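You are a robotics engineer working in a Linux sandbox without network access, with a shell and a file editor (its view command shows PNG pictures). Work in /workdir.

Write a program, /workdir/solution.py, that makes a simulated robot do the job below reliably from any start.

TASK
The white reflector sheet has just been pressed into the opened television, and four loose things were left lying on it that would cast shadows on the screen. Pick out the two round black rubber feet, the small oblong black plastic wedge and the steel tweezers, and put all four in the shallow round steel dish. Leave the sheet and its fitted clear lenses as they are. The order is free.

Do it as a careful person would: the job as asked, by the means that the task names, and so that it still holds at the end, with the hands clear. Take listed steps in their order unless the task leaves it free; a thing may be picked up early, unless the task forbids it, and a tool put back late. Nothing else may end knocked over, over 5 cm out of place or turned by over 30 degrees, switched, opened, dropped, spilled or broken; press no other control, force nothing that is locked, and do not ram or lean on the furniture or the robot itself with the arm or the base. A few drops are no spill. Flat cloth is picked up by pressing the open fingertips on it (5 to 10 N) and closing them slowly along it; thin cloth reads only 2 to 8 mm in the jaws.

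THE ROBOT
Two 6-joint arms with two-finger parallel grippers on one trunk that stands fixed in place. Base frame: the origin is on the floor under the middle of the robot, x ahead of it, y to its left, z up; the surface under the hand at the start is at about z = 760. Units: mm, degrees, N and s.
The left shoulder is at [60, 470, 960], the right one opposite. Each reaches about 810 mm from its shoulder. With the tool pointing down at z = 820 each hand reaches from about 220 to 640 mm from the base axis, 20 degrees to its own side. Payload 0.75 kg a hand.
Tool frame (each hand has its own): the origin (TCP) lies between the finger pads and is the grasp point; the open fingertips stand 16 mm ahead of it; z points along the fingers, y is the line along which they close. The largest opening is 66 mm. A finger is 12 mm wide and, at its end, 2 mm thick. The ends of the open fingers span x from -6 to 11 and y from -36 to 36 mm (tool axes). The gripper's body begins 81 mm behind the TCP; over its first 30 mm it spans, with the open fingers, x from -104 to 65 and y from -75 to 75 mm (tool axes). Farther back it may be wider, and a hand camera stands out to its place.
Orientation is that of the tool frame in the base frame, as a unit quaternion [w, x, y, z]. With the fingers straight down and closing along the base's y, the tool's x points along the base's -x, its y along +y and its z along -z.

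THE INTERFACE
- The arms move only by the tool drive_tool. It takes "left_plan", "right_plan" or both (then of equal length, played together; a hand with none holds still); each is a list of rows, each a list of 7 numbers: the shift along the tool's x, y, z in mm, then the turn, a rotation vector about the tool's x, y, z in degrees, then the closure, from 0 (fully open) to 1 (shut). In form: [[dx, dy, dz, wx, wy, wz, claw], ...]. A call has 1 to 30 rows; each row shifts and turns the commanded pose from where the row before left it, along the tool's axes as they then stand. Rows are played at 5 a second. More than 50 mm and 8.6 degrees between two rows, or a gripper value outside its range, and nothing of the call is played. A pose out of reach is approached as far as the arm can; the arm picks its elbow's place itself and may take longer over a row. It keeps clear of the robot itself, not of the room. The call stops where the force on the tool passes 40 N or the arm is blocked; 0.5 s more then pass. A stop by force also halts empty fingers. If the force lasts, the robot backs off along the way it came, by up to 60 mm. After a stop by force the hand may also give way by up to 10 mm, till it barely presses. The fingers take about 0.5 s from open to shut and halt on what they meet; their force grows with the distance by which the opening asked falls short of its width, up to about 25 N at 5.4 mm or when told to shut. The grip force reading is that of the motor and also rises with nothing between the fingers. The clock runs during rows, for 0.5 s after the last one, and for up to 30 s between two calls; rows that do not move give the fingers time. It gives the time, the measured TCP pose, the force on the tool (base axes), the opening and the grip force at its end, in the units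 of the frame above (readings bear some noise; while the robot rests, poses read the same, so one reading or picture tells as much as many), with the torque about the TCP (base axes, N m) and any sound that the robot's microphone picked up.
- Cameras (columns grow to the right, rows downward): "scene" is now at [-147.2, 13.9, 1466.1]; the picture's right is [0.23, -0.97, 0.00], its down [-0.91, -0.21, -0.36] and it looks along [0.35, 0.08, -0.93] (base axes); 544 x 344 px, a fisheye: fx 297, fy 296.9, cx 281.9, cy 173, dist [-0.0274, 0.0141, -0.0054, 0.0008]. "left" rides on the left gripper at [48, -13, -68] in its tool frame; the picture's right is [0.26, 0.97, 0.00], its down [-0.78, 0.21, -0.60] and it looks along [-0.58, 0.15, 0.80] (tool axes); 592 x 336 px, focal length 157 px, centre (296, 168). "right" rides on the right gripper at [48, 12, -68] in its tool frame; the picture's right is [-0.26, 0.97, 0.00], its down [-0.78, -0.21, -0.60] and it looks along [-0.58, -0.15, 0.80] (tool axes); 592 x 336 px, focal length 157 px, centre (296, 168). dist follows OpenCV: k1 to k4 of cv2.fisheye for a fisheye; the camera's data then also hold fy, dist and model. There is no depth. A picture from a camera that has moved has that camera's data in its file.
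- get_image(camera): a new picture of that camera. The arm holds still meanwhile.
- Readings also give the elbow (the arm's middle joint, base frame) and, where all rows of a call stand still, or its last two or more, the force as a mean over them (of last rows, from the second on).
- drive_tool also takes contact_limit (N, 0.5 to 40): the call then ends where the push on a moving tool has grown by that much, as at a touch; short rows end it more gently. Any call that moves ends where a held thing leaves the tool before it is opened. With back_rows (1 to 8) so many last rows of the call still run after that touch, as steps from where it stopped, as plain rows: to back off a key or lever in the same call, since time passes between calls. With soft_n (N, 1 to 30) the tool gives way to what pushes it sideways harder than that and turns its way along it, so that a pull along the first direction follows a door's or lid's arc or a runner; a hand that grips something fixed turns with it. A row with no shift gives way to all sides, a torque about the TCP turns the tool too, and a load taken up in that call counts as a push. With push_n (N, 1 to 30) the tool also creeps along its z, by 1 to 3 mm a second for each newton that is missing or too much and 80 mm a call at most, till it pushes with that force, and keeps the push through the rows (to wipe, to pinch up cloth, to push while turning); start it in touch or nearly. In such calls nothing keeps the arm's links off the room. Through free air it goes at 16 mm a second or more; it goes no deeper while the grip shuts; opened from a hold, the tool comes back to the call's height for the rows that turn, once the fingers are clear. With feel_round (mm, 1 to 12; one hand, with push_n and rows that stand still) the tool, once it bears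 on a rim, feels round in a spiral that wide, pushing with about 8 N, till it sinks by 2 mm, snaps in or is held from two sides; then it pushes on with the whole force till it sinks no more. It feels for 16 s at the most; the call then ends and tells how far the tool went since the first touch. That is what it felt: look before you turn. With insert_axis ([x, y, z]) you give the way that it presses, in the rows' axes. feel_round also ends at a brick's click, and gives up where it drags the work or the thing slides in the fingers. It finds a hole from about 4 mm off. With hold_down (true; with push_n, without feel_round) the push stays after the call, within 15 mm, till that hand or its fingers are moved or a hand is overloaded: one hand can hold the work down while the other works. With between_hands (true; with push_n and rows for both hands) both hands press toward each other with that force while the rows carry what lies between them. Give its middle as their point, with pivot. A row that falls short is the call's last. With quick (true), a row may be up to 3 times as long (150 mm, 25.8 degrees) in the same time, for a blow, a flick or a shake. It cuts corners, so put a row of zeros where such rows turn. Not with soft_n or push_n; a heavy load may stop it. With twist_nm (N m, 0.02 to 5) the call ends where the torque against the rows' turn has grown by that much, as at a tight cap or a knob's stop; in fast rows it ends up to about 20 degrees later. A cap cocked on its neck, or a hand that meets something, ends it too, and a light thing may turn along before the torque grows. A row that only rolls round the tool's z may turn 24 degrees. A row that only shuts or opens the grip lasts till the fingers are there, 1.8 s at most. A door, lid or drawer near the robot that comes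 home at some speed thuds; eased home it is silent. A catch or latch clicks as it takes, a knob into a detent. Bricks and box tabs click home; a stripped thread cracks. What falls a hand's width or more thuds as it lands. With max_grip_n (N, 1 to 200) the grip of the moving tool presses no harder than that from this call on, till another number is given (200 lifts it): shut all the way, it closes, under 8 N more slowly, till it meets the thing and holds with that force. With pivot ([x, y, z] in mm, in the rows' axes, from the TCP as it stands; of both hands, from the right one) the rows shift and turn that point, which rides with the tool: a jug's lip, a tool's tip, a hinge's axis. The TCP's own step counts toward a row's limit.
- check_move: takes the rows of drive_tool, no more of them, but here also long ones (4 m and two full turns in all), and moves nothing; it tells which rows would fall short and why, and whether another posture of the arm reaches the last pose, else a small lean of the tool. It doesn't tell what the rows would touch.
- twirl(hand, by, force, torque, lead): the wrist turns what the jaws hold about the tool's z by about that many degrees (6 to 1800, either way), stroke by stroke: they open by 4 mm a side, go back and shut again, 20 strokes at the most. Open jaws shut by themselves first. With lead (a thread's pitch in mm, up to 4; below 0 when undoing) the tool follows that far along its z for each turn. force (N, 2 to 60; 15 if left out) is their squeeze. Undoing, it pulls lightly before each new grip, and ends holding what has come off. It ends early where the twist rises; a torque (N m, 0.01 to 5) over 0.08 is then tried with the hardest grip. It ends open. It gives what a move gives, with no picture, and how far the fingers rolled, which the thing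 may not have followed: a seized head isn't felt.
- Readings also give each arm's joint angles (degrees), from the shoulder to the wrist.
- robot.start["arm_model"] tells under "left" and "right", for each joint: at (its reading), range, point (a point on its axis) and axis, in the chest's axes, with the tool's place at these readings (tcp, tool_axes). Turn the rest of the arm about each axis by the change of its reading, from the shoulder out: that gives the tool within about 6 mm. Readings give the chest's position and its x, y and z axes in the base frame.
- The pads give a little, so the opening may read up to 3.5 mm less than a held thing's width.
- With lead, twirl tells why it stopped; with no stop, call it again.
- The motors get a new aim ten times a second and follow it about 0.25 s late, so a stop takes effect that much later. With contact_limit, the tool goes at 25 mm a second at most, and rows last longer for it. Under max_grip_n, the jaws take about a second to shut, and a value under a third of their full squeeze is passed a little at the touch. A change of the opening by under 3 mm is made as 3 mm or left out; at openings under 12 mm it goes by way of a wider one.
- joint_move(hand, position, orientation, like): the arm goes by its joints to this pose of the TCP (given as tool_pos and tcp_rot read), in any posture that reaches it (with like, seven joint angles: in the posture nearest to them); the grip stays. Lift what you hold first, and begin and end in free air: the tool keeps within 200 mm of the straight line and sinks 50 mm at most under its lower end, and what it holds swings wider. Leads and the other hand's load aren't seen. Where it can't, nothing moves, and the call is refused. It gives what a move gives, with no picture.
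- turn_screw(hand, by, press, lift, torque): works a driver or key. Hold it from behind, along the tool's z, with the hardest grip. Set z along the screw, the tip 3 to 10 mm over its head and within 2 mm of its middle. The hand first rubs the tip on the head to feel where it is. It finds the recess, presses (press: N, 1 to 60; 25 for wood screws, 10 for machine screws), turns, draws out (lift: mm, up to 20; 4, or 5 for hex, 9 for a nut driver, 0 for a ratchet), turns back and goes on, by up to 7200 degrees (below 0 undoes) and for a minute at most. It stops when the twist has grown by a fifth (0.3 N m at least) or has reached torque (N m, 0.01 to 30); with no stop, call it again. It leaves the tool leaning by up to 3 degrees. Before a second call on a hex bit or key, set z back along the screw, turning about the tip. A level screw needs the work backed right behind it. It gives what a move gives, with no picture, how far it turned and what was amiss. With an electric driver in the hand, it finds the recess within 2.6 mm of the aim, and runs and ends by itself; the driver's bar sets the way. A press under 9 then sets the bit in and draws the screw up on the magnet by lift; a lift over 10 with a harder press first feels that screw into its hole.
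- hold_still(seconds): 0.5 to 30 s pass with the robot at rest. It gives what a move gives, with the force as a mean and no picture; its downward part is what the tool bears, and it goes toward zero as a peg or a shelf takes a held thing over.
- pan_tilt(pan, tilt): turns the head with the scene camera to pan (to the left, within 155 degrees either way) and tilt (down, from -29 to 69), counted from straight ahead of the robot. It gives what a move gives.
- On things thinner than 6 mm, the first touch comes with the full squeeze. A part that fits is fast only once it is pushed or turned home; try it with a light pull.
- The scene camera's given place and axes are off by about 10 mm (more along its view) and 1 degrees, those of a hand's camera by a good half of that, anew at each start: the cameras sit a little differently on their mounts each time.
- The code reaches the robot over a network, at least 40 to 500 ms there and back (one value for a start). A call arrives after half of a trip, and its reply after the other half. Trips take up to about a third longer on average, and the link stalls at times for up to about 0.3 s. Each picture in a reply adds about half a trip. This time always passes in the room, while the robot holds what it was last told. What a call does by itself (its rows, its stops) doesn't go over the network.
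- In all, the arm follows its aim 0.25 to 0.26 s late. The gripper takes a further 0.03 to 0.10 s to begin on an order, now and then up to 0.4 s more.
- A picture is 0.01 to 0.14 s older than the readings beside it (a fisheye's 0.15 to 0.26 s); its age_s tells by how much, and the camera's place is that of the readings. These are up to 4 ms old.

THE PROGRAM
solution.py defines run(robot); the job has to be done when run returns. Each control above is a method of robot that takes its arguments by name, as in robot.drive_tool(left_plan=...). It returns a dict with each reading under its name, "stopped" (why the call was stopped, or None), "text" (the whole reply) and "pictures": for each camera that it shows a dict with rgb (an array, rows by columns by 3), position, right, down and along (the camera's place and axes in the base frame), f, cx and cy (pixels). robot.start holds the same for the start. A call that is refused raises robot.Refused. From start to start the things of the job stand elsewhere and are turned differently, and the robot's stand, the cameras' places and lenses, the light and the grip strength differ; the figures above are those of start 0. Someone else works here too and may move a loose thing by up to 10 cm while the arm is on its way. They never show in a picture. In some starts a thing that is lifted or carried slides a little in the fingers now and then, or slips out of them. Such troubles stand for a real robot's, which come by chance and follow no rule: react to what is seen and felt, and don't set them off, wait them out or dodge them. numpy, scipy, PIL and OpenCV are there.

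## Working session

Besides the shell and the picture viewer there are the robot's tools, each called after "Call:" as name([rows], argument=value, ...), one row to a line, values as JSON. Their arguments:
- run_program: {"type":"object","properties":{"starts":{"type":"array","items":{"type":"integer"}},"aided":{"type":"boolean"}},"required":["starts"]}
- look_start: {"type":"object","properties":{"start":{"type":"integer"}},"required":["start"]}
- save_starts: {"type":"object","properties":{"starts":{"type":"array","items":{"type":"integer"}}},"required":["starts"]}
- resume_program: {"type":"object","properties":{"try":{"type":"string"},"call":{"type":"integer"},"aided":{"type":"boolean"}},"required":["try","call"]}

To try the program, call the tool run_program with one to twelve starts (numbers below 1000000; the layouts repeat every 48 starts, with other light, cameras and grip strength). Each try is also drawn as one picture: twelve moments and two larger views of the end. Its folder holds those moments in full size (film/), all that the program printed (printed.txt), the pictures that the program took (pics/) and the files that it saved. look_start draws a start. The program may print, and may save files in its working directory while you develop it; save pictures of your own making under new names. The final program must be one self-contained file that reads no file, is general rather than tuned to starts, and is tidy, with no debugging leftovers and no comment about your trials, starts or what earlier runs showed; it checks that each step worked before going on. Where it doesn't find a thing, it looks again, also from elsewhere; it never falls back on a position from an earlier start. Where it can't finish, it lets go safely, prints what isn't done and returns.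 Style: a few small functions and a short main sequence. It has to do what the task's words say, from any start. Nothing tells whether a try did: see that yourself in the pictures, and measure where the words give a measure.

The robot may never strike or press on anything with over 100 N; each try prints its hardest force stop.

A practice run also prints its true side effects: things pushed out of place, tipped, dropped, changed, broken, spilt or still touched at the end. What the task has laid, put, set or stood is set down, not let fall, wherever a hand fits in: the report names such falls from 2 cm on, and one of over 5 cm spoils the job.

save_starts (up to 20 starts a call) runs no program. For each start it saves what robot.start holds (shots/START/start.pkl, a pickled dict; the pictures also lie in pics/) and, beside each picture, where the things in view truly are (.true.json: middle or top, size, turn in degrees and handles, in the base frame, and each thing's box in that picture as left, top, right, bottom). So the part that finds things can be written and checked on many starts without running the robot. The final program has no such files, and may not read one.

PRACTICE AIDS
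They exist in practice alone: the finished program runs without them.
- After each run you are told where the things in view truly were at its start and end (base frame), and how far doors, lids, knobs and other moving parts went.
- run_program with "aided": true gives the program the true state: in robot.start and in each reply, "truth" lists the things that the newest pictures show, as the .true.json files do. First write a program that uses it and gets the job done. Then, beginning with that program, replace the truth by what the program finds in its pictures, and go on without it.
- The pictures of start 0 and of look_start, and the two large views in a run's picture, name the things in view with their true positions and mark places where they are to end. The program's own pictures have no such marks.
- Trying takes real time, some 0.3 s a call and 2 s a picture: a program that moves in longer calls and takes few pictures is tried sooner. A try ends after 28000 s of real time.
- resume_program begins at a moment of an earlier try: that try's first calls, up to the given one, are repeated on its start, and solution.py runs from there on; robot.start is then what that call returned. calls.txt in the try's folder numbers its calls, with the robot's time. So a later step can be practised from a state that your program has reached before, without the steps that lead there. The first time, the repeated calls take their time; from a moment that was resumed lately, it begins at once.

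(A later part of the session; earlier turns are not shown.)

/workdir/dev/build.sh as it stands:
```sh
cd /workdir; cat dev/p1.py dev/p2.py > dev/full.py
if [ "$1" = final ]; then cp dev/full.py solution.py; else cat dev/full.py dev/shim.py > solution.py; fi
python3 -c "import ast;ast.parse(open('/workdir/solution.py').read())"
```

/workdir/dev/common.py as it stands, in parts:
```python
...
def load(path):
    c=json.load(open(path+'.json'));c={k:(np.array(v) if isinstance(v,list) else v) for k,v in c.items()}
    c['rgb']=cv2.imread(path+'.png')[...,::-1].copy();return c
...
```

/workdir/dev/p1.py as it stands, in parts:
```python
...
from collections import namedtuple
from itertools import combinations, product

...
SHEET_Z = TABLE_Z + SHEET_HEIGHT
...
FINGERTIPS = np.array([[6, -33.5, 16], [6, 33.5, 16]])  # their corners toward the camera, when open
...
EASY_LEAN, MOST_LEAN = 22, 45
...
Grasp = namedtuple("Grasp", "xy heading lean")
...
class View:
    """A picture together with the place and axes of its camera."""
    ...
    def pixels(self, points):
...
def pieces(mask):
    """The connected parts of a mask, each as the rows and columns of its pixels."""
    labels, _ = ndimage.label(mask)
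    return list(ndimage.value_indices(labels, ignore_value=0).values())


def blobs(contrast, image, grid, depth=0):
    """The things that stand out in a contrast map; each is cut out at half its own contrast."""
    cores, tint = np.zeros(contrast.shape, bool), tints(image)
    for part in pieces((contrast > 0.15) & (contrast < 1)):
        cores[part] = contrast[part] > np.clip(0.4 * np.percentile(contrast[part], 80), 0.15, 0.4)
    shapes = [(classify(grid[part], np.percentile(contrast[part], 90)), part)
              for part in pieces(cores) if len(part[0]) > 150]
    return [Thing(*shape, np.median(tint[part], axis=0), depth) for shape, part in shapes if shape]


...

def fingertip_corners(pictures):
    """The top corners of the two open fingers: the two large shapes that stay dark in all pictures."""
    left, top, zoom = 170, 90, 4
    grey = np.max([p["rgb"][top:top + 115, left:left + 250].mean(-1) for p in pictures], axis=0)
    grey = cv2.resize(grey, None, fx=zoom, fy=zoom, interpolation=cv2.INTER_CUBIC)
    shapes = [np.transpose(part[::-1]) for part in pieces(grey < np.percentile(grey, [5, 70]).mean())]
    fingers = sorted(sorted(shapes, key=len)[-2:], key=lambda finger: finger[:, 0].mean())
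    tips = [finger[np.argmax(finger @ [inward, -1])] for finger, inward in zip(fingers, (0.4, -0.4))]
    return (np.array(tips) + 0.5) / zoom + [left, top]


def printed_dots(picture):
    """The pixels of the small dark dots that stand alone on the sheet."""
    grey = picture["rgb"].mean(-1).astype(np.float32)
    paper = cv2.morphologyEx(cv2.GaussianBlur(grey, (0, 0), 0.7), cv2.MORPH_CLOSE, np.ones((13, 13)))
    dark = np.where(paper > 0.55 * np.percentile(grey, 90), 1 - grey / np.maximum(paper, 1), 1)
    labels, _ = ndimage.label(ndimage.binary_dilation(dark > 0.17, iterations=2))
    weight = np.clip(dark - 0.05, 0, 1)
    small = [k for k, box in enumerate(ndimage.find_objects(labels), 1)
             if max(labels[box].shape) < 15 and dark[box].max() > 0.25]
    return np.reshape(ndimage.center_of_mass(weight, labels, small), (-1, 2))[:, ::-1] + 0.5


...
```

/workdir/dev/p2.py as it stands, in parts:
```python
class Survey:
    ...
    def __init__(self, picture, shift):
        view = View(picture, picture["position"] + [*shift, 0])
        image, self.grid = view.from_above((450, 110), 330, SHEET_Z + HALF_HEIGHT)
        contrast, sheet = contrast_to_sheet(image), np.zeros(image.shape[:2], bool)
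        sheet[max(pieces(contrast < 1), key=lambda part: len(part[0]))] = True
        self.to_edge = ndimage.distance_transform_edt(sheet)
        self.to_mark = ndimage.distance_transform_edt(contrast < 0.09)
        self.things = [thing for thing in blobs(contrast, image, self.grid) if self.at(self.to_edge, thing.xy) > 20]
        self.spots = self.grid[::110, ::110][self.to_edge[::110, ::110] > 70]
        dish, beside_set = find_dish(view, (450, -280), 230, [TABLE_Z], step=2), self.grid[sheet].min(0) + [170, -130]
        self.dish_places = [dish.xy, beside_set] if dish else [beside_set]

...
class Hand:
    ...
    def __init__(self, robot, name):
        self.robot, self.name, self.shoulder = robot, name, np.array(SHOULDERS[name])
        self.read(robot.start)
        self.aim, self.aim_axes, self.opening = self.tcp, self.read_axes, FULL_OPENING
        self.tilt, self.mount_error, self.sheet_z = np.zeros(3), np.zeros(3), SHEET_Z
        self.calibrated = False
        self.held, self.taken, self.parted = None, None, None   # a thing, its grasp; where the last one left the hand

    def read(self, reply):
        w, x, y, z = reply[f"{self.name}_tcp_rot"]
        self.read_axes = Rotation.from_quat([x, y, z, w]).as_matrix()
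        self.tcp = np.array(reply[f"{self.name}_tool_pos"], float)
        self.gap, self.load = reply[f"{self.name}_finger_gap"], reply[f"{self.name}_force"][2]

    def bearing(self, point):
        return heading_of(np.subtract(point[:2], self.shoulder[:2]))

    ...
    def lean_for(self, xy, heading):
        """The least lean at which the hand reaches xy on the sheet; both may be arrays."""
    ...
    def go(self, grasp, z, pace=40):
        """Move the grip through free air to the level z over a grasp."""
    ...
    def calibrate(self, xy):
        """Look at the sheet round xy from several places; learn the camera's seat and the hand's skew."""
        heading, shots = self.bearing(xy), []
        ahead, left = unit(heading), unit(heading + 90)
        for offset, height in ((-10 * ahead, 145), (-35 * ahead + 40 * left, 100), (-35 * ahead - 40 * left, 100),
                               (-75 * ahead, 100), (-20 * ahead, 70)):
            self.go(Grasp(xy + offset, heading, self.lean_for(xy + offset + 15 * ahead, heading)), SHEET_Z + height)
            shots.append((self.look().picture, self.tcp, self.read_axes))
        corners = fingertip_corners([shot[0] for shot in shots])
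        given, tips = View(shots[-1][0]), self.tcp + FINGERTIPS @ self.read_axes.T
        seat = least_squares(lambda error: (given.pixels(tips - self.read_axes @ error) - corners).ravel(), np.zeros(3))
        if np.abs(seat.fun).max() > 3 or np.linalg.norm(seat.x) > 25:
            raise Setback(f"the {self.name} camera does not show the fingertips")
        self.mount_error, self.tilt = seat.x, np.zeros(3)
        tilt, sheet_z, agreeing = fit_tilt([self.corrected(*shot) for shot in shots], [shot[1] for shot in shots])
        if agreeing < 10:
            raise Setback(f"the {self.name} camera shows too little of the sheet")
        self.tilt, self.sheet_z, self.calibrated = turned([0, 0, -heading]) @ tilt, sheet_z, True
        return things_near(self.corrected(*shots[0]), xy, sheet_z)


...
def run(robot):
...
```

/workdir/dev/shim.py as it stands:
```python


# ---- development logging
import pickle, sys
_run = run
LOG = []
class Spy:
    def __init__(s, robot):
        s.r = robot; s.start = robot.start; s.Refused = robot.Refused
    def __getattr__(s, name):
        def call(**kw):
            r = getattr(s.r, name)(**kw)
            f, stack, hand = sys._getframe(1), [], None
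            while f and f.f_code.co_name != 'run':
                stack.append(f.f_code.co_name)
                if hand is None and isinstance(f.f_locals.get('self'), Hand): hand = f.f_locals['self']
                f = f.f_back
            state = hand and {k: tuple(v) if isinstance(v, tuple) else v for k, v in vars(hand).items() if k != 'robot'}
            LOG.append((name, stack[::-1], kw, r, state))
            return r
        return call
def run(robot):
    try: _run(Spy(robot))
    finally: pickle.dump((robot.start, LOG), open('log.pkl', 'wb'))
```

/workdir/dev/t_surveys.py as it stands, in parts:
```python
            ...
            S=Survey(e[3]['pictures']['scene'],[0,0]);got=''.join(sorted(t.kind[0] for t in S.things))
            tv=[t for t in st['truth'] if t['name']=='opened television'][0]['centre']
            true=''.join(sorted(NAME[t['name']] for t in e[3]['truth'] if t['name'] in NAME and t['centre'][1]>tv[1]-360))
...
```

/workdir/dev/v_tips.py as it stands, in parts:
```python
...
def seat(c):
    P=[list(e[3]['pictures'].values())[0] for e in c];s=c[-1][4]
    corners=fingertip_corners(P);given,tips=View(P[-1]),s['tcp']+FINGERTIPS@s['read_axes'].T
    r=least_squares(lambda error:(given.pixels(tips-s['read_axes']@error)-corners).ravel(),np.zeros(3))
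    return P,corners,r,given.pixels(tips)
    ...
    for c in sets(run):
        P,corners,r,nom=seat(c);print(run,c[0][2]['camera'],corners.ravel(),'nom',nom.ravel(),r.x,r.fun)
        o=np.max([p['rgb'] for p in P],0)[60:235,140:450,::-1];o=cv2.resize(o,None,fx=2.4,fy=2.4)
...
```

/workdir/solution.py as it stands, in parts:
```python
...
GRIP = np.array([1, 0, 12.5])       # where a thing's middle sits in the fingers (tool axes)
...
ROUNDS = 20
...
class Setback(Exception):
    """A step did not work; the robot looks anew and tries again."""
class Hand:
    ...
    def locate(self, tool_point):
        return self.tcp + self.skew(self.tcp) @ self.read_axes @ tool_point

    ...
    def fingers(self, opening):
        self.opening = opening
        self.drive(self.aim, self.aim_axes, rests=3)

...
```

View /workdir/dev/m.png

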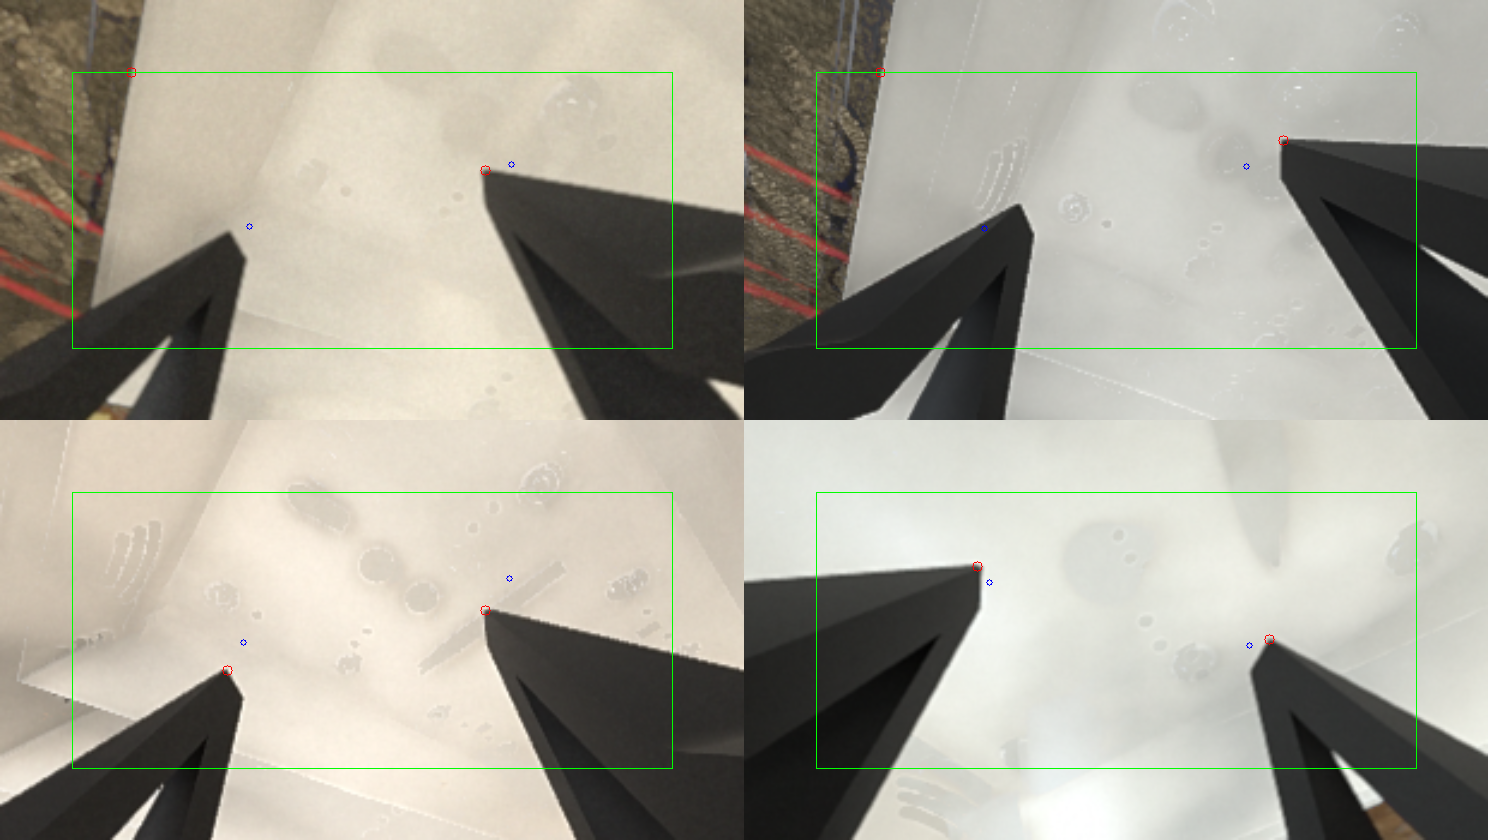

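```bash
cd /workdir; python3 - <<'E'
p=open('dev/p1.py').read()
a=p.index('def fingertip_corners');b=p.index('def printed_dots')
p=p[:a]+'''def fingertip_corner(pictures, expected, inward):
    """The top corner of an open finger: of the shape round the expected pixel that is dark in all pictures."""
    (left, top), zoom = np.int32(expected) - [28, 36], 4
    grey = np.max([p["rgb"][top:top + 72, left:left + 56].mean(-1) for p in pictures], axis=0)
    grey = cv2.resize(grey, None, fx=zoom, fy=zoom, interpolation=cv2.INTER_CUBIC)
    finger = np.transpose(largest(grey <= np.percentile(grey, [3, 85]).mean())[::-1])
    return (finger[np.argmax(finger @ [0.4 * inward, -1])] + 0.5) / zoom + [left, top]


'''+p[b:]
p=p.replace('''def blobs(''','''def largest(mask):
    return max(pieces(mask), key=lambda part: len(part[0]))


def blobs(''')
p=p.replace("from itertools import combinations, product","from itertools import combinations, cycle, product")
open('dev/p1.py','w').write(p)
s=open('dev/p2.py').read()
s=s.replace("sheet[max(pieces(contrast < 1), key=lambda part: len(part[0]))] = True","sheet[largest(contrast < 1)] = True")
s=s.replace('''        corners = fingertip_corners([shot[0] for shot in shots])
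        given, tips = View(shots[-1][0]), self.tcp + FINGERTIPS @ self.read_axes.T
''','''        given, tips = View(shots[-1][0]), self.tcp + FINGERTIPS @ self.read_axes.T
        corners = [fingertip_corner([shot[0] for shot in shots], pixel, np.sign(given.middle[0] - pixel[0]))
                   for pixel in given.pixels(tips)]
''')
s=s.replace('''        heading, shots = self.bearing(xy), []
''','''        xy = xy + next(self.detours)
        heading, shots = self.bearing(xy), []
''')
s=s.replace('''        self.calibrated = False
''','''        self.calibrated, self.detours = False, cycle([(0, 0), (-30, 40), (-60, 10), (-10, -30)])
''')
s=s.replace('''            self.go(Grasp(xy + offset, heading, self.lean_for(xy + offset + 15 * ahead, heading)), SHEET_Z + height)
''','''            lean = min(self.lean_for(xy + offset + 15 * ahead, heading), MOST_LEAN)
            self.go(Grasp(xy + offset, heading, lean), SHEET_Z + height)
''')
open('dev/p2.py','w').write(s)
t=open('dev/v_tips.py').read()
t=t.replace("corners=fingertip_corners(P);given,tips=View(P[-1]),s['tcp']+FINGERTIPS@s['read_axes'].T","given,tips=View(P[-1]),s['tcp']+FINGERTIPS@s['read_axes'].T;corners=np.array([fingertip_corner(P,x,np.sign(given.middle[0]-x[0])) for x in given.pixels(tips)])")
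t=t.replace("print(run,c[0][2]['camera'],corners.ravel(),'nom',nom.ravel(),r.x,r.fun)","print(run[-7:],c[0][2]['camera'][0],r.x,'%.1f'%abs(r.fun).max(),end=' | ')")
open('dev/v_tips.py','w').write(t)
E
sed -i "s/if k != 'robot'/if k not in ('robot', 'detours')/" dev/shim.py; sh dev/build.sh; python3 dev/v_tips.py 023_start13 023_start15 $(ls runs | grep -E '^02[23]' | grep -v -E 'start1[35]'); echo; python3 dev/t_sum.py 023_start{5,6,8,10,11,12}
```

```text
start13 r [ 0.2  5.8 -0.3] 0.2 | start15 r [-2.3 -9.8 -4.2] 0.0 | _start0 r [4.9 6.2 3.2] 0.1 | _start0 l [-6.9  0.8  8.3] 0.5 | _start2 r [ 0.7 -2.2 -5.8] 0.1 | _start2 l [-11.1   5.3   0.7] 0.5 | start20 r [-2.9  0.3  1.9] 0.2 | start20 l [-4.7  1.6  2.5] 0.1 | _start3 r [ 0.9  5.8 -6.5] 0.3 | _start3 l [-5.3  2.5 11.8] 0.9 | _start7 r [-4.8 -0.4 -0.4] 0.3 | _start7 l [-7.9 -0.2  0.3] 0.2 | _start9 r [-7.3 -1.2  1.9] 0.2 | _start9 l [ 0.5  2.3 -0.1] 0.9 | start10 r [-0.9  3.6  6. ] 0.0 | start10 l [-2.6  0.4 -1.6] 0.1 | start11 r [-10.5  -5.9   1.8] 0.6 | start11 l [-6.5  0.8 -2.9] 0.0 | start12 r [-1.   4.   1.3] 0.1 | start12 l [ 5.7  0.8 -3.2] 0.9 | _start5 r [-4.9 -1.  -1.2] 0.2 | _start5 l [-3.6 -4.4 -1.5] 0.3 | _start6 r [ 1.6 -4.2 -2.4] 0.2 | _start6 l [ 1.1 -0.1 -7. ] 0.2 | _start8 r [-3.7 -1.  -0.2] 0.0 | _start8 l [-0.5  1.2  3.1] 0.3 | 
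023_start5 17:0/0.32 58:276/0.34 100:599/0.40 141:941/0.42 183:940/0.41 225:1151/0.92
    dishmoves [] j6 (17.5, 133) fz (9.7, 71) stops [] [] straddles 5/5
023_start6 17:0/0.33 75:279/0.31 117:610/0.38 163:605/0.37 207:906/0.42 240:924/0.40 281:1163/0.93
    dishmoves [] j6 (13.7, 273) fz (11.1, 221) stops [] [] straddles 7/6
023_start8 17:0/0.30 63:1/0.33 104:272/0.32 141:278/0.33 183:595/0.35 220:592/0.39 261:896/0.42 294:914/0.46 334:999/0.91
    dishmoves [] j6 (17.3, 325) fz (11.3, 275) stops [] [] straddles 8/8
023_start10 17:37/0.34 59:290/0.34 104:293/0.33 146:623/0.41 183:643/0.40 225:948/0.40 258:963/0.39 299:1060/0.91
    dishmoves [] j6 (12.1, 291) fz (9.4, 291) stops [] [] straddles 7/7
023_start11 17:0/0.34 63:0/0.33 104:264/0.32 141:262/0.32 183:578/0.35 219:584/0.35 261:894/0.35 293:885/0.36 334:962/0.92
    dishmoves [] j6 (13.6, 326) fz (10.2, 118) stops [] [] straddles 8/8
023_start12 17:14/0.32 60:311/0.33 100:644/0.38 160:980/0.40 201:974/0.39 241:946/0.86
    dishmoves [(98, 4), (239, 4)] j6 (18.9, 152) fz (9.7, 91) stops [] [] straddles 6/5
```

```bash
cd /workdir; cat > dev/t_jump.py <<'E'
import sys,pickle,numpy as np
for run in sys.argv[1:]:
    try: st,L=pickle.load(open(f'runs/{run}/log.pkl','rb'))
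    except Exception: continue
    last={};out=[];held=False
    for i,e in enumerate(L):
        if e[4] and e[4].get('held'): last={k:v for k,v in last.items() if 'dish' in k}
        elif e[0]=='get_image':
            now={}
            for t in e[3].get('truth',[]):
                if any(w in t['name'] for w in('wedge','rubber foot','dish')) or t['name']=='steel tweezers': now.setdefault(t['name'],[]).append(np.array(t['centre'][:2]))
            for k,v in now.items():
                if k in last and len(last[k])>=(2 if 'foot' in k else 1):
                    for p in v:
                        d=min(np.linalg.norm(p-q) for q in last[k])
                        if d>12: out.append(f'{i}:{k[-6:]} {d:.0f}')
                if len(v)>=(2 if 'foot' in k else 1): last[k]=v
    if out: print(run,out)
E
python3 dev/t_jump.py $(ls runs | grep -E '^0(0[67]|1[789]|2)'); python3 dev/lg.py 023_start12 100 160 | cut -c1-150 | sed -n '1,48p'
```

```text
100 PIC right check_dish/hover_over_dish/views_round/look 772.2 W[417,-259,770] D[408,-234,774] F[421,-223,770] T[441,92,773]
101 134 r move/pick/sight/views_round/go [451.   36.  876.1] lag [-0.8 -3.   1.9] r [ 0.2  0.  -0.3] F [-17.6 -26.4  -2.3] g 65.8  
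102 PIC right move/pick/sight/views_round/look 772.2 W[417,-259,770] D[408,-234,774] F[421,-223,770] F[452,40,775] T[441,92,773]
103 135 r move/pick/go [449.6  44.5 851.7] lag [2.8 0.1 7.5] r [ 0.5 -0.5  0.1] F [3.4 2.2 5. ] g 65.8  
104 PIC right move/pick/follow/look 772.2 W[417,-259,770] D[408,-234,774] F[421,-223,770] F[452,40,775] T[441,92,773]
105 136 r move/pick/straddle/lower [446.7  43.3 827.9] lag [ 2.5 -0.8  8.7] r [ 0.8 -0.4 -0. ] F [4.2 6.1 4.4] g 42.0  
106 137 r move/pick/straddle/lower [444.7  43.3 815.3] lag [ 0.8 -1.4  8.5] r [ 0.1 -0.4 -0.1] F [-0.1 -1.6  5. ] g 42.0  
107 138 r move/pick/straddle/lower [444.4  43.1 809.1] lag [-0.9 -2.4  7.1] r [-0.2 -0.3 -0.2] F [-6.4 -9.9  4.7] g 42.0  
108 139 r move/pick/straddle/lower [444.1  43.9 802.8] lag [-2.8 -2.6  3.8] r [-0.4 -0.2 -0.2] F [-13.1 -20.    3.8] g 42.0  
109 PIC right move/pick/straddle/follow/look 772.2 W[417,-259,770] D[408,-234,774] F[421,-223,770] F[451,40,775] T[441,92,773]
110 141 r move/pick/straddle/lower [445.7  46.6 800.3] lag [-3.3  0.   4.3] r [-0.3 -0.2 -0.2] F [-17.5 -25.2   3.3] g 42.0  
111 143 r move/pick/straddle/touch [446.7  47.7 790.1] lag [-2.3  1.1 10. ] r [-0.  -0.3 -0. ] F [-10.  -12.7   6.1] g 42.0  
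112 145 r move/pick/straddle/touch [447.5  48.6 789.7] lag [-1.5  2.  10. ] r [ 0.2 -0.5  0. ] F [-7.6 -8.7  7.9] g 42.0  
113 147 r move/pick/straddle/touch [447.7  48.9 790.1] lag [-1.3  2.3 10. ] r [ 0.2 -0.5  0. ] F [-11.8 -15.    7.3] g 42.0  
114 148 r move/pick/straddle/touch [447.7  48.9 790. ] lag [-1.3  2.3  6.9] r [ 0.2 -0.5  0. ] F [-3.6 -3.2  6.3] g 42.0  
115 PIC right move/pick/straddle/follow/look 772.9 W[417,-259,770] D[408,-234,774] F[421,-223,770] F[452,41,775] T[441,93,773]
116 149 r move/pick/straddle/rise [449.2  49.6 795.9] lag [ -5.5  -4.7 -27. ] r [-2.5  1.6  0.1] F [-3.5 -3.2 -8. ] g 42.0  
117 151 r move/pick/straddle/rise [450.3  51.  826.4] lag [ -4.4  -3.3 -24.9] r [-2.3  1.4  0.2] F [10.  14.3 -6.1] g 42.0  
118 152 r move/pick/straddle/lower [448.1  47.  820.7] lag [ -3.2  -1.7 -19.6] r [-1.8  1.1  0. ] F [18.5 29.3 -4.7] g 42.0  
119 153 r move/pick/straddle/lower [446.6  45.2 815.7] lag [ -2.9  -1.1 -16.9] r [-1.6  1.   0.1] F [18.8 25.  -3.5] g 42.0  
120 154 r move/pick/straddle/lower [445.7  44.1 811.1] lag [ -3.3  -1.2 -16.9] r [-1.3  0.9  0.3] F [17.3 25.6 -2.5] g 42.0  
121 155 r move/pick/straddle/lower [446.1  42.5 810.7] lag [ -3.2  -2.7 -14.3] r [-1.4  0.7  0. ] F [-4.8 -7.7 -5.8] g 42.0  
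122 156 r move/pick/straddle/lower [447.8  44.9 817.7] lag [-1.4 -1.6 -4.3] r [-0.9  0.4 -0.2] F [-13.8 -19.   -2. ] g 42.0  
123 157 r move/pick/straddle/lower [448.6  46.6 818.5] lag [0.9 0.8 2.3] r [-0.1 -0.2 -0.3] F [3.  3.6 2.5] g 42.0  
124 158 r move/pick/straddle/lower [445.9  44.  812.5] lag [0.4 0.3 2.6] r [ 0.1 -0.2 -0.2] F [2.1 2.9 1.8] g 42.0  
125 159 r move/pick/straddle/lower [445.4  42.7 811.6] lag [-0.1 -1.   4.7] r [-0.1 -0.2 -0.2] F [-12.8 -19.3   2.2] g 42.0  
126 160 r move/pick/straddle/lower [445.8  43.5 808.7] lag [-0.2 -1.3  4.8] r [-0.1 -0.3 -0.1] F [-16.7 -24.7   2.4] g 42.0  
127 PIC right move/pick/straddle/follow/look 772.9 W[417,-259,770] D[408,-234,774] F[421,-223,770] F[452,40,775] T[441,93,773]
128 161 r move/pick/straddle/lower [445.2  43.2 803.8] lag [-0.9 -2.1  4.5] r [-0.4 -0.1 -0.2] F [-16.4 -23.7   2.5] g 42.0  
129 162 r move/pick/straddle/lower [445.9  44.7 801.1] lag [-0.8 -1.3  4.8] r [-0.4 -0.2 -0.2] F [-16.7 -23.2   3. ] g 42.0  
130 164 r move/pick/straddle/touch [446.2  46.4 790.2] lag [-0.5  0.4 10. ] r [ 0.1 -0.2 -0.1] F [ -8.4 -11.8   6.7] g 42.0  
131 166 r move/pick/straddle/touch [446.8  47.6 790.1] lag [ 0.1  1.6 10. ] r [ 0.3 -0.3 -0.1] F [-5.1 -7.7  9.1] g 42.0  
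132 168 r move/pick/straddle/touch [446.9  47.8 790.3] lag [ 0.2  1.8 10. ] r [ 0.4 -0.5 -0. ] F [-5.1 -6.9  6.5] g 42.0  
133 169 r move/pick/straddle/touch [446.8  47.7 790.2] lag [0.1 1.7 6.9] r [ 0.3 -0.4 -0. ] F [-5.  -6.6  5.4] g 42.0  
134 PIC right move/pick/straddle/follow/look 773.1 W[417,-259,770] D[408,-234,774] F[421,-223,770] F[452,41,775] T[442,94,773]
135 171 r move/pick/fingers [445.5  48.7 789.8] lag [-1.2  2.7  6.5] r [ 0.3 -0.3  0.2] F [-5.5 -6.9  3.4] g 16.8  
136 172 r move/pick/rise [445.8  49.1 796.6] lag [ -6.6  -4.6 -26.4] r [-2.3  1.5  0.1] F [-2.7 -3.4 -8.3] g 16.8  
137 174 r move/pick/rise [449.6  52.  865.9] lag [ -2.8  -1.7 -25.7] r [-2.2  1.5 -0. ] F [-1.2 -1.6 -8.6] g 16.8  
138 177 r move/put_in_dish/hover_over_dish/views_round/go [ 412.3 -228.1  867.9] lag [-0.5  1.3 -7.7] r [-0.2  0.9  0.2] F [13.6 11.  -3.9] g 16.8  
139 PIC right move/put_in_dish/hover_over_dish/views_round/look 773.1 W[417,-259,770] D[408,-234,774] F[421,-223,770] F[404,-233,854] T[441,93,773]
140 180 r move/put_in_dish/go [ 392.3 -221.9  854. ] lag [-1.4 -0.  -6.1] r [-0.6  1.  -0.1] F [13.   9.9 -4.7] g 16.8  
141 181 r move/put_in_dish/lower [ 395.5 -219.6  851.4] lag [0.5 2.2 9.2] r [ 0.7 -0.5 -0.1] F [3.1 2.3 6.3] g 16.8  
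142 182 r move/put_in_dish/lower [ 394.8 -221.5  834.7] lag [1.5 2.3 8.8] r [ 0.7 -0.7 -0.4] F [3.8 1.8 6.6] g 16.8  
143 183 r move/put_in_dish/lower [ 393.1 -221.7  829.3] lag [0.8 2.4 9.7] r [ 0.5 -0.5 -0.2] F [1.4 2.9 5.8] g 16.8  
144 184 r move/put_in_dish/lower [ 392.6 -221.7  825.3] lag [-0.1  2.6  8.8] r [ 0.5 -0.3 -0. ] F [-1.7 -0.1  6.2] g 16.8  
145 185 r move/put_in_dish/lower [ 393.7 -221.1  822. ] lag [0.1 3.4 8.5] r [ 0.6 -0.4  0.2] F [-0.3  0.7  5.1] g 16.8  
146 PIC right move/put_in_dish/look 773.1 W[417,-259,770] D[408,-234,774] F[421,-223,770] F[393,-230,806] T[441,93,773]
147 186 r move/put_in_dish/set_down/lower [ 391.4 -217.3  804.8] lag [1.  0.7 7.9] r [ 0.7 -0.3 -0.1] F [-3.9 -2.9  6.4] g 16.8  
```

```bash
cd /workdir; cat > dev/exp_slip.py <<'E'

# ---- experiment: let things fall on the way
CASES = __CASES__
_put = put_in_dish
STATE = {}
def put_in_dish(hand, near, count):
    truth = hand.robot.start['truth']
    tv = [t for t in truth if t['name'] == 'opened television'][0]['centre']
    dx = [t for t in truth if 'dish' in t['name']][0]['centre'][0]
    offs = CASES[min(CASES, key=lambda k: abs(k - dx))]
    k = 3 if hand.held.kind == 'tweezers' else count
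    if k in STATE or offs[k] is None: return _put(hand, near, count)
    STATE[k] = 1
    a = hand.locate(GRIP)[:2]; y = tv[1] - 364 + offs[k]
    f = (y - a[1]) / (near[1] - a[1]); xy = a + f * (near - a)
    heading = hand.taken.heading + f * (hand.bearing(near) - hand.taken.heading)
    g = Grasp(xy, heading, hand.taken.lean * (1 - f))
    hand.go(g, hand.sheet_z + 90)
    hand.go(g._replace(xy=2 * xy - hand.locate(GRIP)[:2]), hand.sheet_z + 90)
    hand.fingers(35); hand.fingers(0)
    print('dropped', hand.held.kind, offs[k], hand.locate(GRIP).round())
    raise Setback('slip')
E
cat > dev/build_slip.sh <<'E'
cd /workdir; sh dev/build.sh; sed "s/__CASES__/$1/" dev/exp_slip.py >> solution.py; sed -i 's/^ROUNDS = 20/ROUNDS = 14/' solution.py
E
sh dev/build_slip.sh '{431:[45,45,8,45], 366:[8,-15,65,-15], 390:[-15,25,-30,8]}'
```

```text
(no output)
```

Call:
run_program(starts=[1,2,5], aided=true)

```text
start 1: the program ran to its end; ended at 610 s after 515 calls; force stops 0; side effects: tweezers was dropped, not set down; steel tweezers was let fall 7 cm into its place; picture: runs/024_start1/film.png
truly, at the start (base frame, mm): black plastic wedge middle [441.0, -50.0, 776.0], turned -82.0 degrees; steel screw dish middle [431.0, -352.0, 774.0], turned -123.0 degrees; rubber foot middle [450.0, -1.0, 776.0], turned -90.0 degrees; rubber foot middle [450.0, 40.0, 775.0], turned -89.0 degrees; steel tweezers middle [439.0, 92.0, 773.0], turned -4.0 degrees; sprung leg of the steel tweezers middle [438.0, 92.0, 776.0], turned to 3.4 degrees (shut 0.0, open 4.0); white reflector sheet middle [451.0, 199.0, 782.0], its own corners [[251.0, 548.0, 809.0], [251.0, -148.0, 809.0], [652.0, -148.0, 808.0], [652.0, 548.0, 808.0]], 100% lying open; opened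 television middle [450.0, 198.0, 788.0], turned -90.0 degrees; red probe of the LED tester middle [600.0, -273.0, 766.0], turned -98.0 degrees; heart pattern blanket middle [635.0, 93.0, 761.0], its own corners [[260.0, 583.0, 761.0], [260.0, -365.0, 761.0], [1010.0, -365.0, 761.0], [1010.0, 432.0, 761.0]], 100% lying open; black probe of the LED tester middle [630.0, -273.0, 766.0], turned -98.0 degrees
truly, at the end (base frame, mm): black plastic wedge middle [430.0, -374.0, 770.0], turned -162.0 degrees; steel screw dish middle [431.0, -349.0, 774.0], turned -124.0 degrees; rubber foot middle [445.0, -337.0, 770.0], turned -119.0 degrees; steel tweezers middle [415.0, -95.0, 778.0], turned 1.0 degrees; white reflector sheet middle [453.0, 200.0, 782.0], its own corners [[251.0, 548.0, 808.0], [254.0, -148.0, 808.0], [654.0, -146.0, 809.0], [652.0, 549.0, 809.0]], 100% lying open; opened television middle [451.0, 199.0, 788.0], turned -90.0 degrees; black lead of the multimeter middle [399.0, 588.0, 746.0]; red probe of the multimeter middle [423.0, 604.0, 764.0], turned 0.0 degrees; red lead of the multimeter middle [439.0, 589.0, 758.0]; red probe of the LED tester middle [600.0, -273.0, 766.0], turned -98.0 degrees; black probe of the LED tester middle [630.0, -273.0, 766.0], turned -98.0 degrees
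truly, parts that move: sprung leg of the steel tweezers turns from 0 (shut) to 4 (open) degrees: 3.4 at the start, 3.2 to 3.5 on the way, 3.3 at the end; top drawer of the chest slides from 0 (shut) to 380 (open) mm: 0 at the start, 0 to 0 on the way, 0 at the end; red rocker switch of the LED tester turns from -12 (shut) to 12 (open) degrees: -12 at the start, -12 to -12 on the way, -12 at the end; range dial of the multimeter turns from -180 (shut) to 180 (open) degrees: -0 at the start, -0 to -0 on the way, -0 at the end
dropped wedge 45 [ 439. -122.  853.]
Trying again: slip
dropped foot 45 [ 442. -123.  854.]
Trying again: slip
Trying again: the foot is not where it was
Trying again: the fingers did not come round the foot
Trying again: the foot is not in the right hand
Trying again: the fingers did not come round the foot
dropped tweezers 45 [ 397. -123.  852.]
Trying again: slip
Not done: the dish shows 2 of the 3 black things, and no tweezers.

start 2: the program ran to its end; ended at 540 s after 485 calls; force stops 0; side effects: none; picture: runs/024_start2/film.png
truly, at the start (base frame, mm): black plastic wedge middle [442.0, -50.0, 777.0], turned -82.0 degrees; steel screw dish middle [366.0, -301.0, 774.0], turned -99.0 degrees; rubber foot middle [450.0, 0.0, 776.0], turned -90.0 degrees; rubber foot middle [450.0, 40.0, 775.0], turned -88.0 degrees; steel tweezers middle [439.0, 92.0, 773.0], turned -4.0 degrees; red probe of the LED tester middle [600.0, -272.0, 766.0], turned -98.0 degrees; black probe of the LED tester middle [630.0, -272.0, 766.0], turned -98.0 degrees; sprung leg of the steel tweezers middle [438.0, 92.0, 776.0], turned to 3.4 degrees (shut 0.0, open 4.0); white reflector sheet middle [451.0, 199.0, 782.0], its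 own corners [[251.0, 548.0, 809.0], [251.0, -148.0, 809.0], [652.0, -148.0, 808.0], [652.0, 548.0, 808.0]], 100% lying open; opened television middle [450.0, 198.0, 788.0], turned -90.0 degrees
truly, at the end (base frame, mm): black plastic wedge middle [491.0, -264.0, 766.0], turned 20.0 degrees; steel screw dish middle [367.0, -298.0, 774.0], turned -99.0 degrees; rubber foot middle [371.0, -316.0, 770.0], turned -174.0 degrees; rubber foot middle [343.0, -168.0, 766.0], turned -144.0 degrees; steel tweezers middle [396.0, -285.0, 786.0], turned 27.0 degrees; white reflector sheet middle [458.0, 226.0, 785.0], its own corners [[261.0, 576.0, 812.0], [255.0, -119.0, 809.0], [657.0, -123.0, 810.0], [662.0, 573.0, 811.0]], 100% lying open; opened television middle [457.0, 227.0, 789.0], turned -90.0 degrees; black lead of the multimeter middle [399.0, 591.0, 746.0]; red lead of the multimeter middle [440.0, 597.0, 758.0]; red probe of the LED tester middle [598.0, -271.0, 766.0], turned -98.0 degrees; black probe of the LED tester middle [628.0, -271.0, 766.0], turned -99.0 degrees; red lead of the LED tester middle [632.0, 195.0, 764.0]
truly, parts that move: sprung leg of the steel tweezers turns from 0 (shut) to 4 (open) degrees: 3.4 at the start, 3.3 to 3.4 on the way, 3.3 at the end; top drawer of the chest slides from 0 (shut) to 380 (open) mm: 0 at the start, 0 to 0 on the way, 0 at the end; second drawer of the chest slides from 0 (shut) to 380 (open) mm: 0 at the start, 0 to 0 on the way, 0 at the end
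dropped wedge 8 [ 405. -160.  854.]
Trying again: slip
Trying again: the wedge is not in the right hand
Trying again: the wedge is not where it was
Trying again: the wedge is not where it was
dropped foot -15 [ 361. -181.  864.]
Trying again: slip
Trying again: nothing was felt beside the foot
Trying again: nothing was felt beside the foot
Trying again: nothing was felt beside the foot
dropped tweezers -15 [ 381. -181.  870.]
Trying again: slip
Trying again: the tweezers is not in the right hand
Not done: the dish shows 1 of the 3 black things, and no tweezers.

start 5: the program ran to its end; ended at 399 s after 354 calls; force stops 0; side effects: black wedge was dropped, not set down; black plastic wedge was let fall 8 cm into its place; picture: runs/024_start5/film.png
truly, at the start (base frame, mm): black plastic wedge middle [441.0, -50.0, 776.0], turned -84.0 degrees; steel screw dish middle [390.0, -222.0, 774.0], turned -4.0 degrees; rubber foot middle [450.0, 40.0, 775.0], turned -89.0 degrees; steel tweezers middle [439.0, 92.0, 773.0], turned -4.0 degrees; sprung leg of the steel tweezers middle [438.0, 92.0, 776.0], turned to 3.4 degrees (shut 0.0, open 4.0); white reflector sheet middle [451.0, 199.0, 782.0], its own corners [[251.0, 548.0, 809.0], [251.0, -148.0, 809.0], [652.0, -148.0, 808.0], [652.0, 548.0, 808.0]], 100% lying open; opened television middle [450.0, 198.0, 788.0], turned -90.0 degrees; heart pattern blanket middle [635.0, 93.0, 761.0], its own corners [[260.0, 583.0, 761.0], [260.0, -365.0, 761.0], [1010.0, -365.0, 761.0], [1010.0, 432.0, 761.0]], 100% lying open; red probe of the LED tester middle [600.0, -273.0, 766.0], turned -98.0 degrees; black probe of the LED tester middle [630.0, -273.0, 766.0], turned -98.0 degrees
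truly, at the end (base frame, mm): black plastic wedge middle [404.0, -235.0, 771.0], turned -36.0 degrees; steel screw dish middle [390.0, -222.0, 774.0], turned -4.0 degrees; steel tweezers middle [401.0, -31.0, 773.0], turned -30.0 degrees; white reflector sheet middle [453.0, 200.0, 782.0], its own corners [[251.0, 548.0, 808.0], [253.0, -148.0, 808.0], [654.0, -146.0, 809.0], [652.0, 549.0, 809.0]], 100% lying open; opened television middle [450.0, 198.0, 788.0], turned -90.0 degrees; black lead of the multimeter middle [399.0, 588.0, 746.0]; red probe of the multimeter middle [423.0, 604.0, 764.0], turned 0.0 degrees; red lead of the multimeter middle [439.0, 589.0, 758.0]; red probe of the LED tester middle [600.0, -273.0, 766.0], turned -98.0 degrees; sprung leg of the steel tweezers middle [401.0, -30.0, 777.0], turned to 3.4 degrees (shut 0.0, open 4.0); black probe of the LED tester middle [630.0, -273.0, 766.0], turned -98.0 degrees
truly, parts that move: sprung leg of the steel tweezers turns from 0 (shut) to 4 (open) degrees: 3.4 at the start, 3.3 to 3.4 on the way, 3.4 at the end
dropped wedge -15 [ 407. -182.  855.]
Trying again: slip
dropped foot 25 [ 418. -142.  849.]
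Trying again: slip
Trying again: the foot is not in the right hand
Trying again: the foot is not in the right hand
Trying again: the foot is not in the right hand
Trying again: the foot is not where it was
Trying again: the foot is not where it was
Trying again: the foot is not where it was
Trying again: nothing was felt beside the tweezers
Trying again: nothing was felt beside the tweezers
Trying again: nothing was felt beside the tweezers
Trying again: the foot is not in the right hand
Trying again: the foot is not in the right hand
Not done: the dish shows 2 of the 3 black things, and no tweezers.
```

```bash
cd /workdir; for r in 024_start1 024_start2 024_start5; do echo $r; python3 dev/lg.py $r | grep -E "PIC scene|pick/sight/views_round/look|search" | grep PIC | sed 's/move\/pick\/sight\/views_round\/look/sight/; s/next_thing\///; s/PIC //; s/views_round\/look//; s/D\[[^]]*\]//' | cut -c1-130 | awk '{k=$0; sub(/^[0-9]+ /,"",k); if(k!=p) print; p=k}' | head -34; done
```

```text
024_start1
3 scene survey None W[441,-50,776]  F[450,-1,776] F[450,40,775] T[439,92,773]
15 scene survey/survey None W[441,-50,776]  F[450,-1,776] F[450,40,775] T[439,92,773]
19 right sight 770.2 W[441,-50,776]  F[450,-1,776] F[450,40,775] T[439,92,773]
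42 scene survey None W[444,-50,776]  F[452,0,776] F[451,41,775] T[440,93,773]
46 right sight 773.1 W[444,-50,776]  F[452,0,776] F[451,41,775] T[440,93,773]
84 scene survey None W[428,-374,770]  F[452,41,775] T[440,93,773]
88 right sight 773.6 W[428,-374,770]  F[452,0,776] F[452,41,775] T[440,93,773]
109 scene survey None W[428,-374,770]  F[438,-119,792] F[452,39,775] T[440,92,773]
113 right sight 774.1 W[428,-374,770]  F[438,-119,792] F[452,39,775] T[440,92,773]
125 scene survey None W[428,-374,770]  F[436,-91,778] F[451,40,775] T[440,92,773]
129 right sight 774.1 W[428,-374,770]  F[436,-91,778] F[451,40,775] T[440,92,773]
205 scene survey None W[428,-374,770]  F[436,-91,778] F[451,41,775] T[440,93,773]
209 right sight 783.8 W[428,-374,770]  F[436,-91,778] F[451,41,775] T[440,93,773]
264 scene survey None W[428,-374,770]  F[436,-91,778] F[452,41,775] T[440,93,773]
268 right sight 784.1 W[428,-374,770]  F[436,-91,778] F[452,41,775] T[440,93,773]
341 scene survey None W[428,-374,770]  F[436,-91,778] F[452,41,775] T[441,93,773]
345 right sight 781.2 W[428,-374,770]  F[452,41,775] T[441,93,773]
397 scene survey None W[430,-374,770]  F[445,-337,770] T[441,91,773]
412 left sight 774.3 W[430,-374,770]  F[439,-98,780] F[445,-337,770] T[441,91,773]
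439 scene survey None W[430,-374,770]  F[439,-97,780] F[445,-337,770] T[395,-38,774]
443 right sight 775.7 W[430,-374,770]  F[439,-97,780] T[395,-38,774]
466 scene survey None  F[437,-80,776] T[415,-95,778]
470 right search_table/sight/ 773.2 W[430,-374,770]  F[437,-80,776] F[445,-337,770] T[415,-95,778]
474 right search_table/sight/ 773.2  F[437,-80,776] F[445,-337,770] T[415,-95,778]
476 right search_table/sight/ 773.2  F[437,-80,776] T[415,-95,778]
478 right search_table/sight/ 773.2  F[445,-337,770] T[415,-95,778]
480 right search_sheet/ 773.2  F[437,-80,776] T[415,-95,778]
482 right search_sheet/ 773.2  T[415,-95,778]
484 right search_sheet/ 773.2  F[437,-80,776] T[415,-95,778]
487 left search_sheet/ 773.5 W[430,-374,770]  F[437,-80,776] F[445,-337,770] T[415,-95,778]
489 left search_sheet/ 773.5 W[430,-374,770]  F[437,-80,776] T[415,-95,778]
491 left search_sheet/ 773.5  F[437,-80,776] T[415,-95,778]
499 left search_sheet/ 773.5 W[430,-374,770]  F[437,-80,776] F[445,-337,770] T[415,-95,778]
501 left search_sheet/ 773.5  F[437,-80,776] T[415,-95,778]
024_start2
3 scene survey None W[442,-50,777]  F[450,0,776] F[450,40,775] T[439,92,773]
15 scene survey/survey None W[442,-50,777]  F[450,0,776] F[450,40,775] T[439,92,773]
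19 right sight 773.9 W[442,-50,777]  F[450,0,776] F[450,40,775] T[439,92,773]
42 scene survey None W[426,-185,767]  F[449,0,776] F[449,41,775] T[438,93,773]
46 right search_table/sight/ 774.6 W[426,-185,767]  F[449,0,776] F[449,41,775]
48 right sight 774.6 W[426,-185,767]  F[449,0,776] F[449,41,775]
68 scene survey None W[426,-185,767]  F[452,7,777] F[458,72,775]
72 right search_table/sight/ 785.8 W[426,-185,767]  F[452,7,777] F[458,72,775] T[440,134,773]
74 right sight 785.8 W[426,-185,767]  F[452,7,777] F[458,72,775]
80 scene survey None W[426,-185,767]  F[452,7,777] F[458,72,775]
84 right search_table/sight/ 785.8 W[426,-185,767]  F[452,7,777] F[458,72,775] T[440,134,773]
86 right sight 785.8 W[426,-185,767]  F[452,7,777] F[458,72,775]
90 scene survey None W[426,-185,767]  F[452,7,777] F[458,72,775]
94 right search_table/sight/ 785.8 W[426,-185,767]  F[452,7,777] F[458,72,775] T[440,134,773]
96 right sight 785.8  F[452,7,777] F[458,72,775] T[440,134,773]
147 scene survey None  F[371,-323,770] F[458,72,775] T[440,134,773]
151 right search_table/sight/ 777.4  F[371,-323,770] F[458,72,775]
153 right search_table/sight/ 777.4 W[426,-185,767]  F[371,-323,770] F[458,72,775]
155 right search_table/sight/ 777.4 W[426,-185,767]  F[371,-323,770] F[458,72,775] T[440,134,773]
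157 right search_table/sight/ 777.4 W[426,-185,767]  F[371,-323,770] F[458,72,775]
159 right search_table/sight/ 777.4  F[371,-323,770] F[458,72,775]
172 left sight 771.3  F[371,-323,770] F[458,72,775] T[440,134,773]
203 scene survey None  F[371,-323,770] F[347,15,776] T[441,134,773]
207 right search_table/sight/ 777.4  F[371,-323,770] F[347,15,776] T[441,134,773]
209 right search_table/sight/ 777.4 W[426,-185,767]  F[371,-323,770] F[347,15,776] T[441,134,773]
215 right search_table/sight/ 777.4  F[371,-323,770] F[347,15,776] T[441,134,773]
217 right sight 777.4  F[347,15,776] T[441,134,773]
240 scene survey None  F[360,-186,766] T[440,134,773]
244 right search_table/sight/ 776.4 W[426,-185,767]  F[371,-323,770] F[360,-186,766] T[440,134,773]
246 right sight 776.4 W[426,-185,767]  F[371,-323,770] F[360,-186,766] T[440,134,773]
281 scene survey None W[427,-183,767]  F[371,-320,770] F[360,-183,766] T[451,168,778]
285 right search_table/sight/ 790.7 W[427,-183,767]  F[371,-320,770] F[360,-183,766] T[451,168,778]
287 right sight 790.7 W[427,-183,767]  F[371,-320,770] F[360,-183,766] T[451,168,778]
306 scene survey None W[427,-182,767]  F[371,-321,770] F[360,-184,766] T[451,168,778]
024_start5
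3 scene survey None W[441,-50,776]  F[450,40,775] T[439,92,773]
15 scene survey/survey None W[441,-50,776]  F[450,0,776] F[450,40,775] T[439,92,773]
19 right sight 771.1 W[441,-50,776]  F[450,0,776] F[450,40,775] T[439,92,773]
42 scene survey None W[404,-235,771]  F[452,1,776] F[452,41,775] T[440,93,773]
46 right sight 769.8  F[452,1,776] F[452,41,775] T[440,93,773]
69 scene survey None  F[413,-128,799] F[450,41,776] T[439,93,773]
73 right sight 768.8 W[404,-235,771]  F[413,-128,799] F[450,41,776] T[439,93,773]
114 scene survey None W[404,-235,771]  F[413,-123,795] F[451,40,775] T[440,92,773]
118 right sight 806.4 W[404,-235,771]  F[413,-123,795] F[451,40,775] T[440,92,773]
138 scene survey None W[404,-235,771]  F[414,-122,795] F[451,41,775] T[440,93,773]
142 right sight 806.5 W[404,-235,771]  F[414,-122,795] F[451,41,775] T[440,93,773]
162 scene survey None W[404,-235,771]  F[414,-122,795] F[451,41,775] T[440,93,773]
166 right sight 805.6  F[451,41,775] T[440,93,773]
176 scene survey None  F[451,41,775] T[440,93,773]
180 right sight 805.6  F[451,41,775] T[440,93,773]
190 scene survey None  F[451,41,775] T[440,93,773]
194 right sight 805.6  F[451,41,775] T[440,93,773]
204 scene survey None  F[451,41,775] T[440,93,773]
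219 left sight 771.5 W[404,-235,771]  F[414,-122,795] F[451,41,775] T[440,93,773]
246 scene survey None W[404,-235,771]  T[401,-31,773]
250 right sight 805.6  F[414,-120,793] F[452,40,775] T[401,-31,773]
266 scene survey None  F[452,40,775] T[401,-31,773]
270 right sight 805.6  F[414,-120,793] F[452,40,775] T[401,-31,773]
286 scene survey None  F[452,40,775] T[401,-31,773]
290 right sight 805.6  F[414,-120,793] F[452,40,775] T[401,-31,773]
306 scene survey None  F[452,40,775] T[401,-31,773]
310 right sight 805.6 W[404,-235,771]  F[414,-120,793] T[401,-31,773]
330 scene survey None W[404,-235,771]  F[414,-119,792] T[401,-31,773]
334 right sight 803.6 W[404,-235,771]  F[414,-119,792] T[401,-31,773]
```

```bash
cd /workdir; cat > dev/mq.py <<'E'
import sys,pickle,numpy as np,cv2
# mq.py cols scale run:idx...
cols,scale=int(sys.argv[1]),float(sys.argv[2]);ims=[];C={}
for a in sys.argv[3:]:
    run,i=a.split(':');i=int(i)
    if run not in C: C[run]=pickle.load(open(f'runs/{run}/log.pkl','rb'))[1]
    L=C[run]
    while L[i][0]!='get_image': i+=1
    p=list(L[i][3]['pictures'].values())[0]['rgb'][...,::-1]
    im=cv2.resize(p[90:230,200:450],(592,336),interpolation=cv2.INTER_CUBIC) if L[i][2]['camera']=='scene' else p
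    o=cv2.resize(im,None,fx=scale,fy=scale,interpolation=cv2.INTER_CUBIC);cv2.putText(o,f'{run[-2:]}:{i} '+'/'.join(L[i][1][1:4]),(3,14),0,.5,(0,160,0),2);ims.append(o)
while len(ims)%cols: ims.append(0*ims[0])
cv2.imwrite('dev/m.png',np.vstack([np.hstack(ims[i:i+cols]) for i in range(0,len(ims),cols)]))
E
python3 dev/mq.py 3 0.9 024_start1:109 024_start1:113 024_start1:129 024_start1:466 024_start1:480 024_start5:73 024_start2:48 024_start2:246 024_start5:69; python3 dev/lg.py 024_start2 48 66 | cut -c1-150
```

```text
48 PIC right move/pick/sight/views_round/look 774.6 W[426,-185,767] D[366,-301,774] F[449,0,776] F[449,41,775]
49 58 r move/pick/go [ 431.4 -185.1  856.9] lag [2.  0.4 9.8] r [ 0.2 -0.7 -0.1] F [2.8 2.1 5. ] g 65.9  
50 PIC right move/pick/follow/look 774.6 W[426,-185,767] D[366,-301,774] F[449,0,776] F[449,41,775]
51 60 r move/pick/straddle/lower [ 432.1 -184.1  833.3] lag [ 4.4  1.5 11.2] r [ 0.2 -0.8 -0.2] F [2.6 0.9 5.9] g 31.9  
52 61 r move/pick/straddle/lower [ 430.1 -186.   814.5] lag [ 4.6  0.4 13.8] r [ 0.2 -1.  -0.2] F [3.3 1.5 5.1] g 31.9  
53 62 r move/pick/straddle/lower [ 428.1 -185.8  802.9] lag [ 3.2 -0.1 12.3] r [-0.  -0.8 -0.2] F [-2.  -2.9  6.6] g 31.9  
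54 63 r move/pick/straddle/lower [ 428.3 -187.3  799.2] lag [ 2.4 -2.1 11.8] r [-0.2 -0.5 -0.2] F [-8.3 -8.7  8.2] g 31.5  
55 64 r move/pick/straddle/lower [ 428.6 -185.8  793.7] lag [ 1.7 -2.4  9.3] r [-0.4 -0.2  0.1] F [-6.9 -8.3  9.2] g 30.8  
56 PIC right move/pick/straddle/follow/look 774.6 W[426,-185,767] D[366,-301,774] F[452,8,776] F[458,73,775]
57 65 r move/pick/straddle/lower [ 430.4 -186.9  791.8] lag [ 2.5 -3.4 10.4] r [-0.3 -0.3  0.2] F [-11.6 -10.8  11.1] g 31.0  
58 65 r move/pick/straddle/lower [ 431.3 -186.4  791.4] lag [ 3.8 -3.6 13. ] r [-0.4 -0.3  0.3] F [ -7.8 -10.   14.8] g 30.6  
59 67 r move/pick/straddle/touch [ 431.5 -186.6  791.1] lag [ 4.  -3.8 10. ] r [-0.3 -0.4  0.3] F [ 3.3 -2.2 10.3] g 30.6  
60 69 r move/pick/straddle/touch [ 431.4 -186.7  790.7] lag [ 3.9 -3.9 10. ] r [-0.2 -0.5  0.3] F [ 6.7 -0.5 10. ] g 30.6  
61 70 r move/pick/straddle/touch [ 431.1 -187.   790.8] lag [ 3.6 -4.2  7.1] r [-0.3 -0.4  0.1] F [-4.8 -7.   4.8] g 31.0  
62 PIC right move/pick/straddle/follow/look 785.8 W[426,-185,767] D[366,-301,774] F[452,7,777] F[458,72,775]
63 72 r move/pick/fingers [ 429.6 -184.4  791.3] lag [ 2.1 -1.6  7.6] r [-0.1 -0.2 -0.1] F [-8.1 -6.4  2.4] g 0.0  
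64 74 r survey/clear_hands/clear/let_go/fingers [ 429.2 -183.5  791.1] lag [ 1.7 -0.7  7.4] r [-0.3 -0.3 -0.2] F [-8.2 -6.4  1.4] g 10.1  
65 74 r survey/clear_hands/clear/let_go/rise [ 432.2 -180.7  803.5] lag [-3.1 -3.9 -9. ] r [-1.4  1.4 -0.3] F [ 1.2  1.3 -8.6] g 10.1  
66 76 r survey/clear_hands/clear/let_go/rise [ 432.3 -178.9  876.6] lag [-3.  -2.1 -9.2] r [-1.3  1.5 -0.3] F [ 4.6  2.3 -6.7] g 10.1  
```

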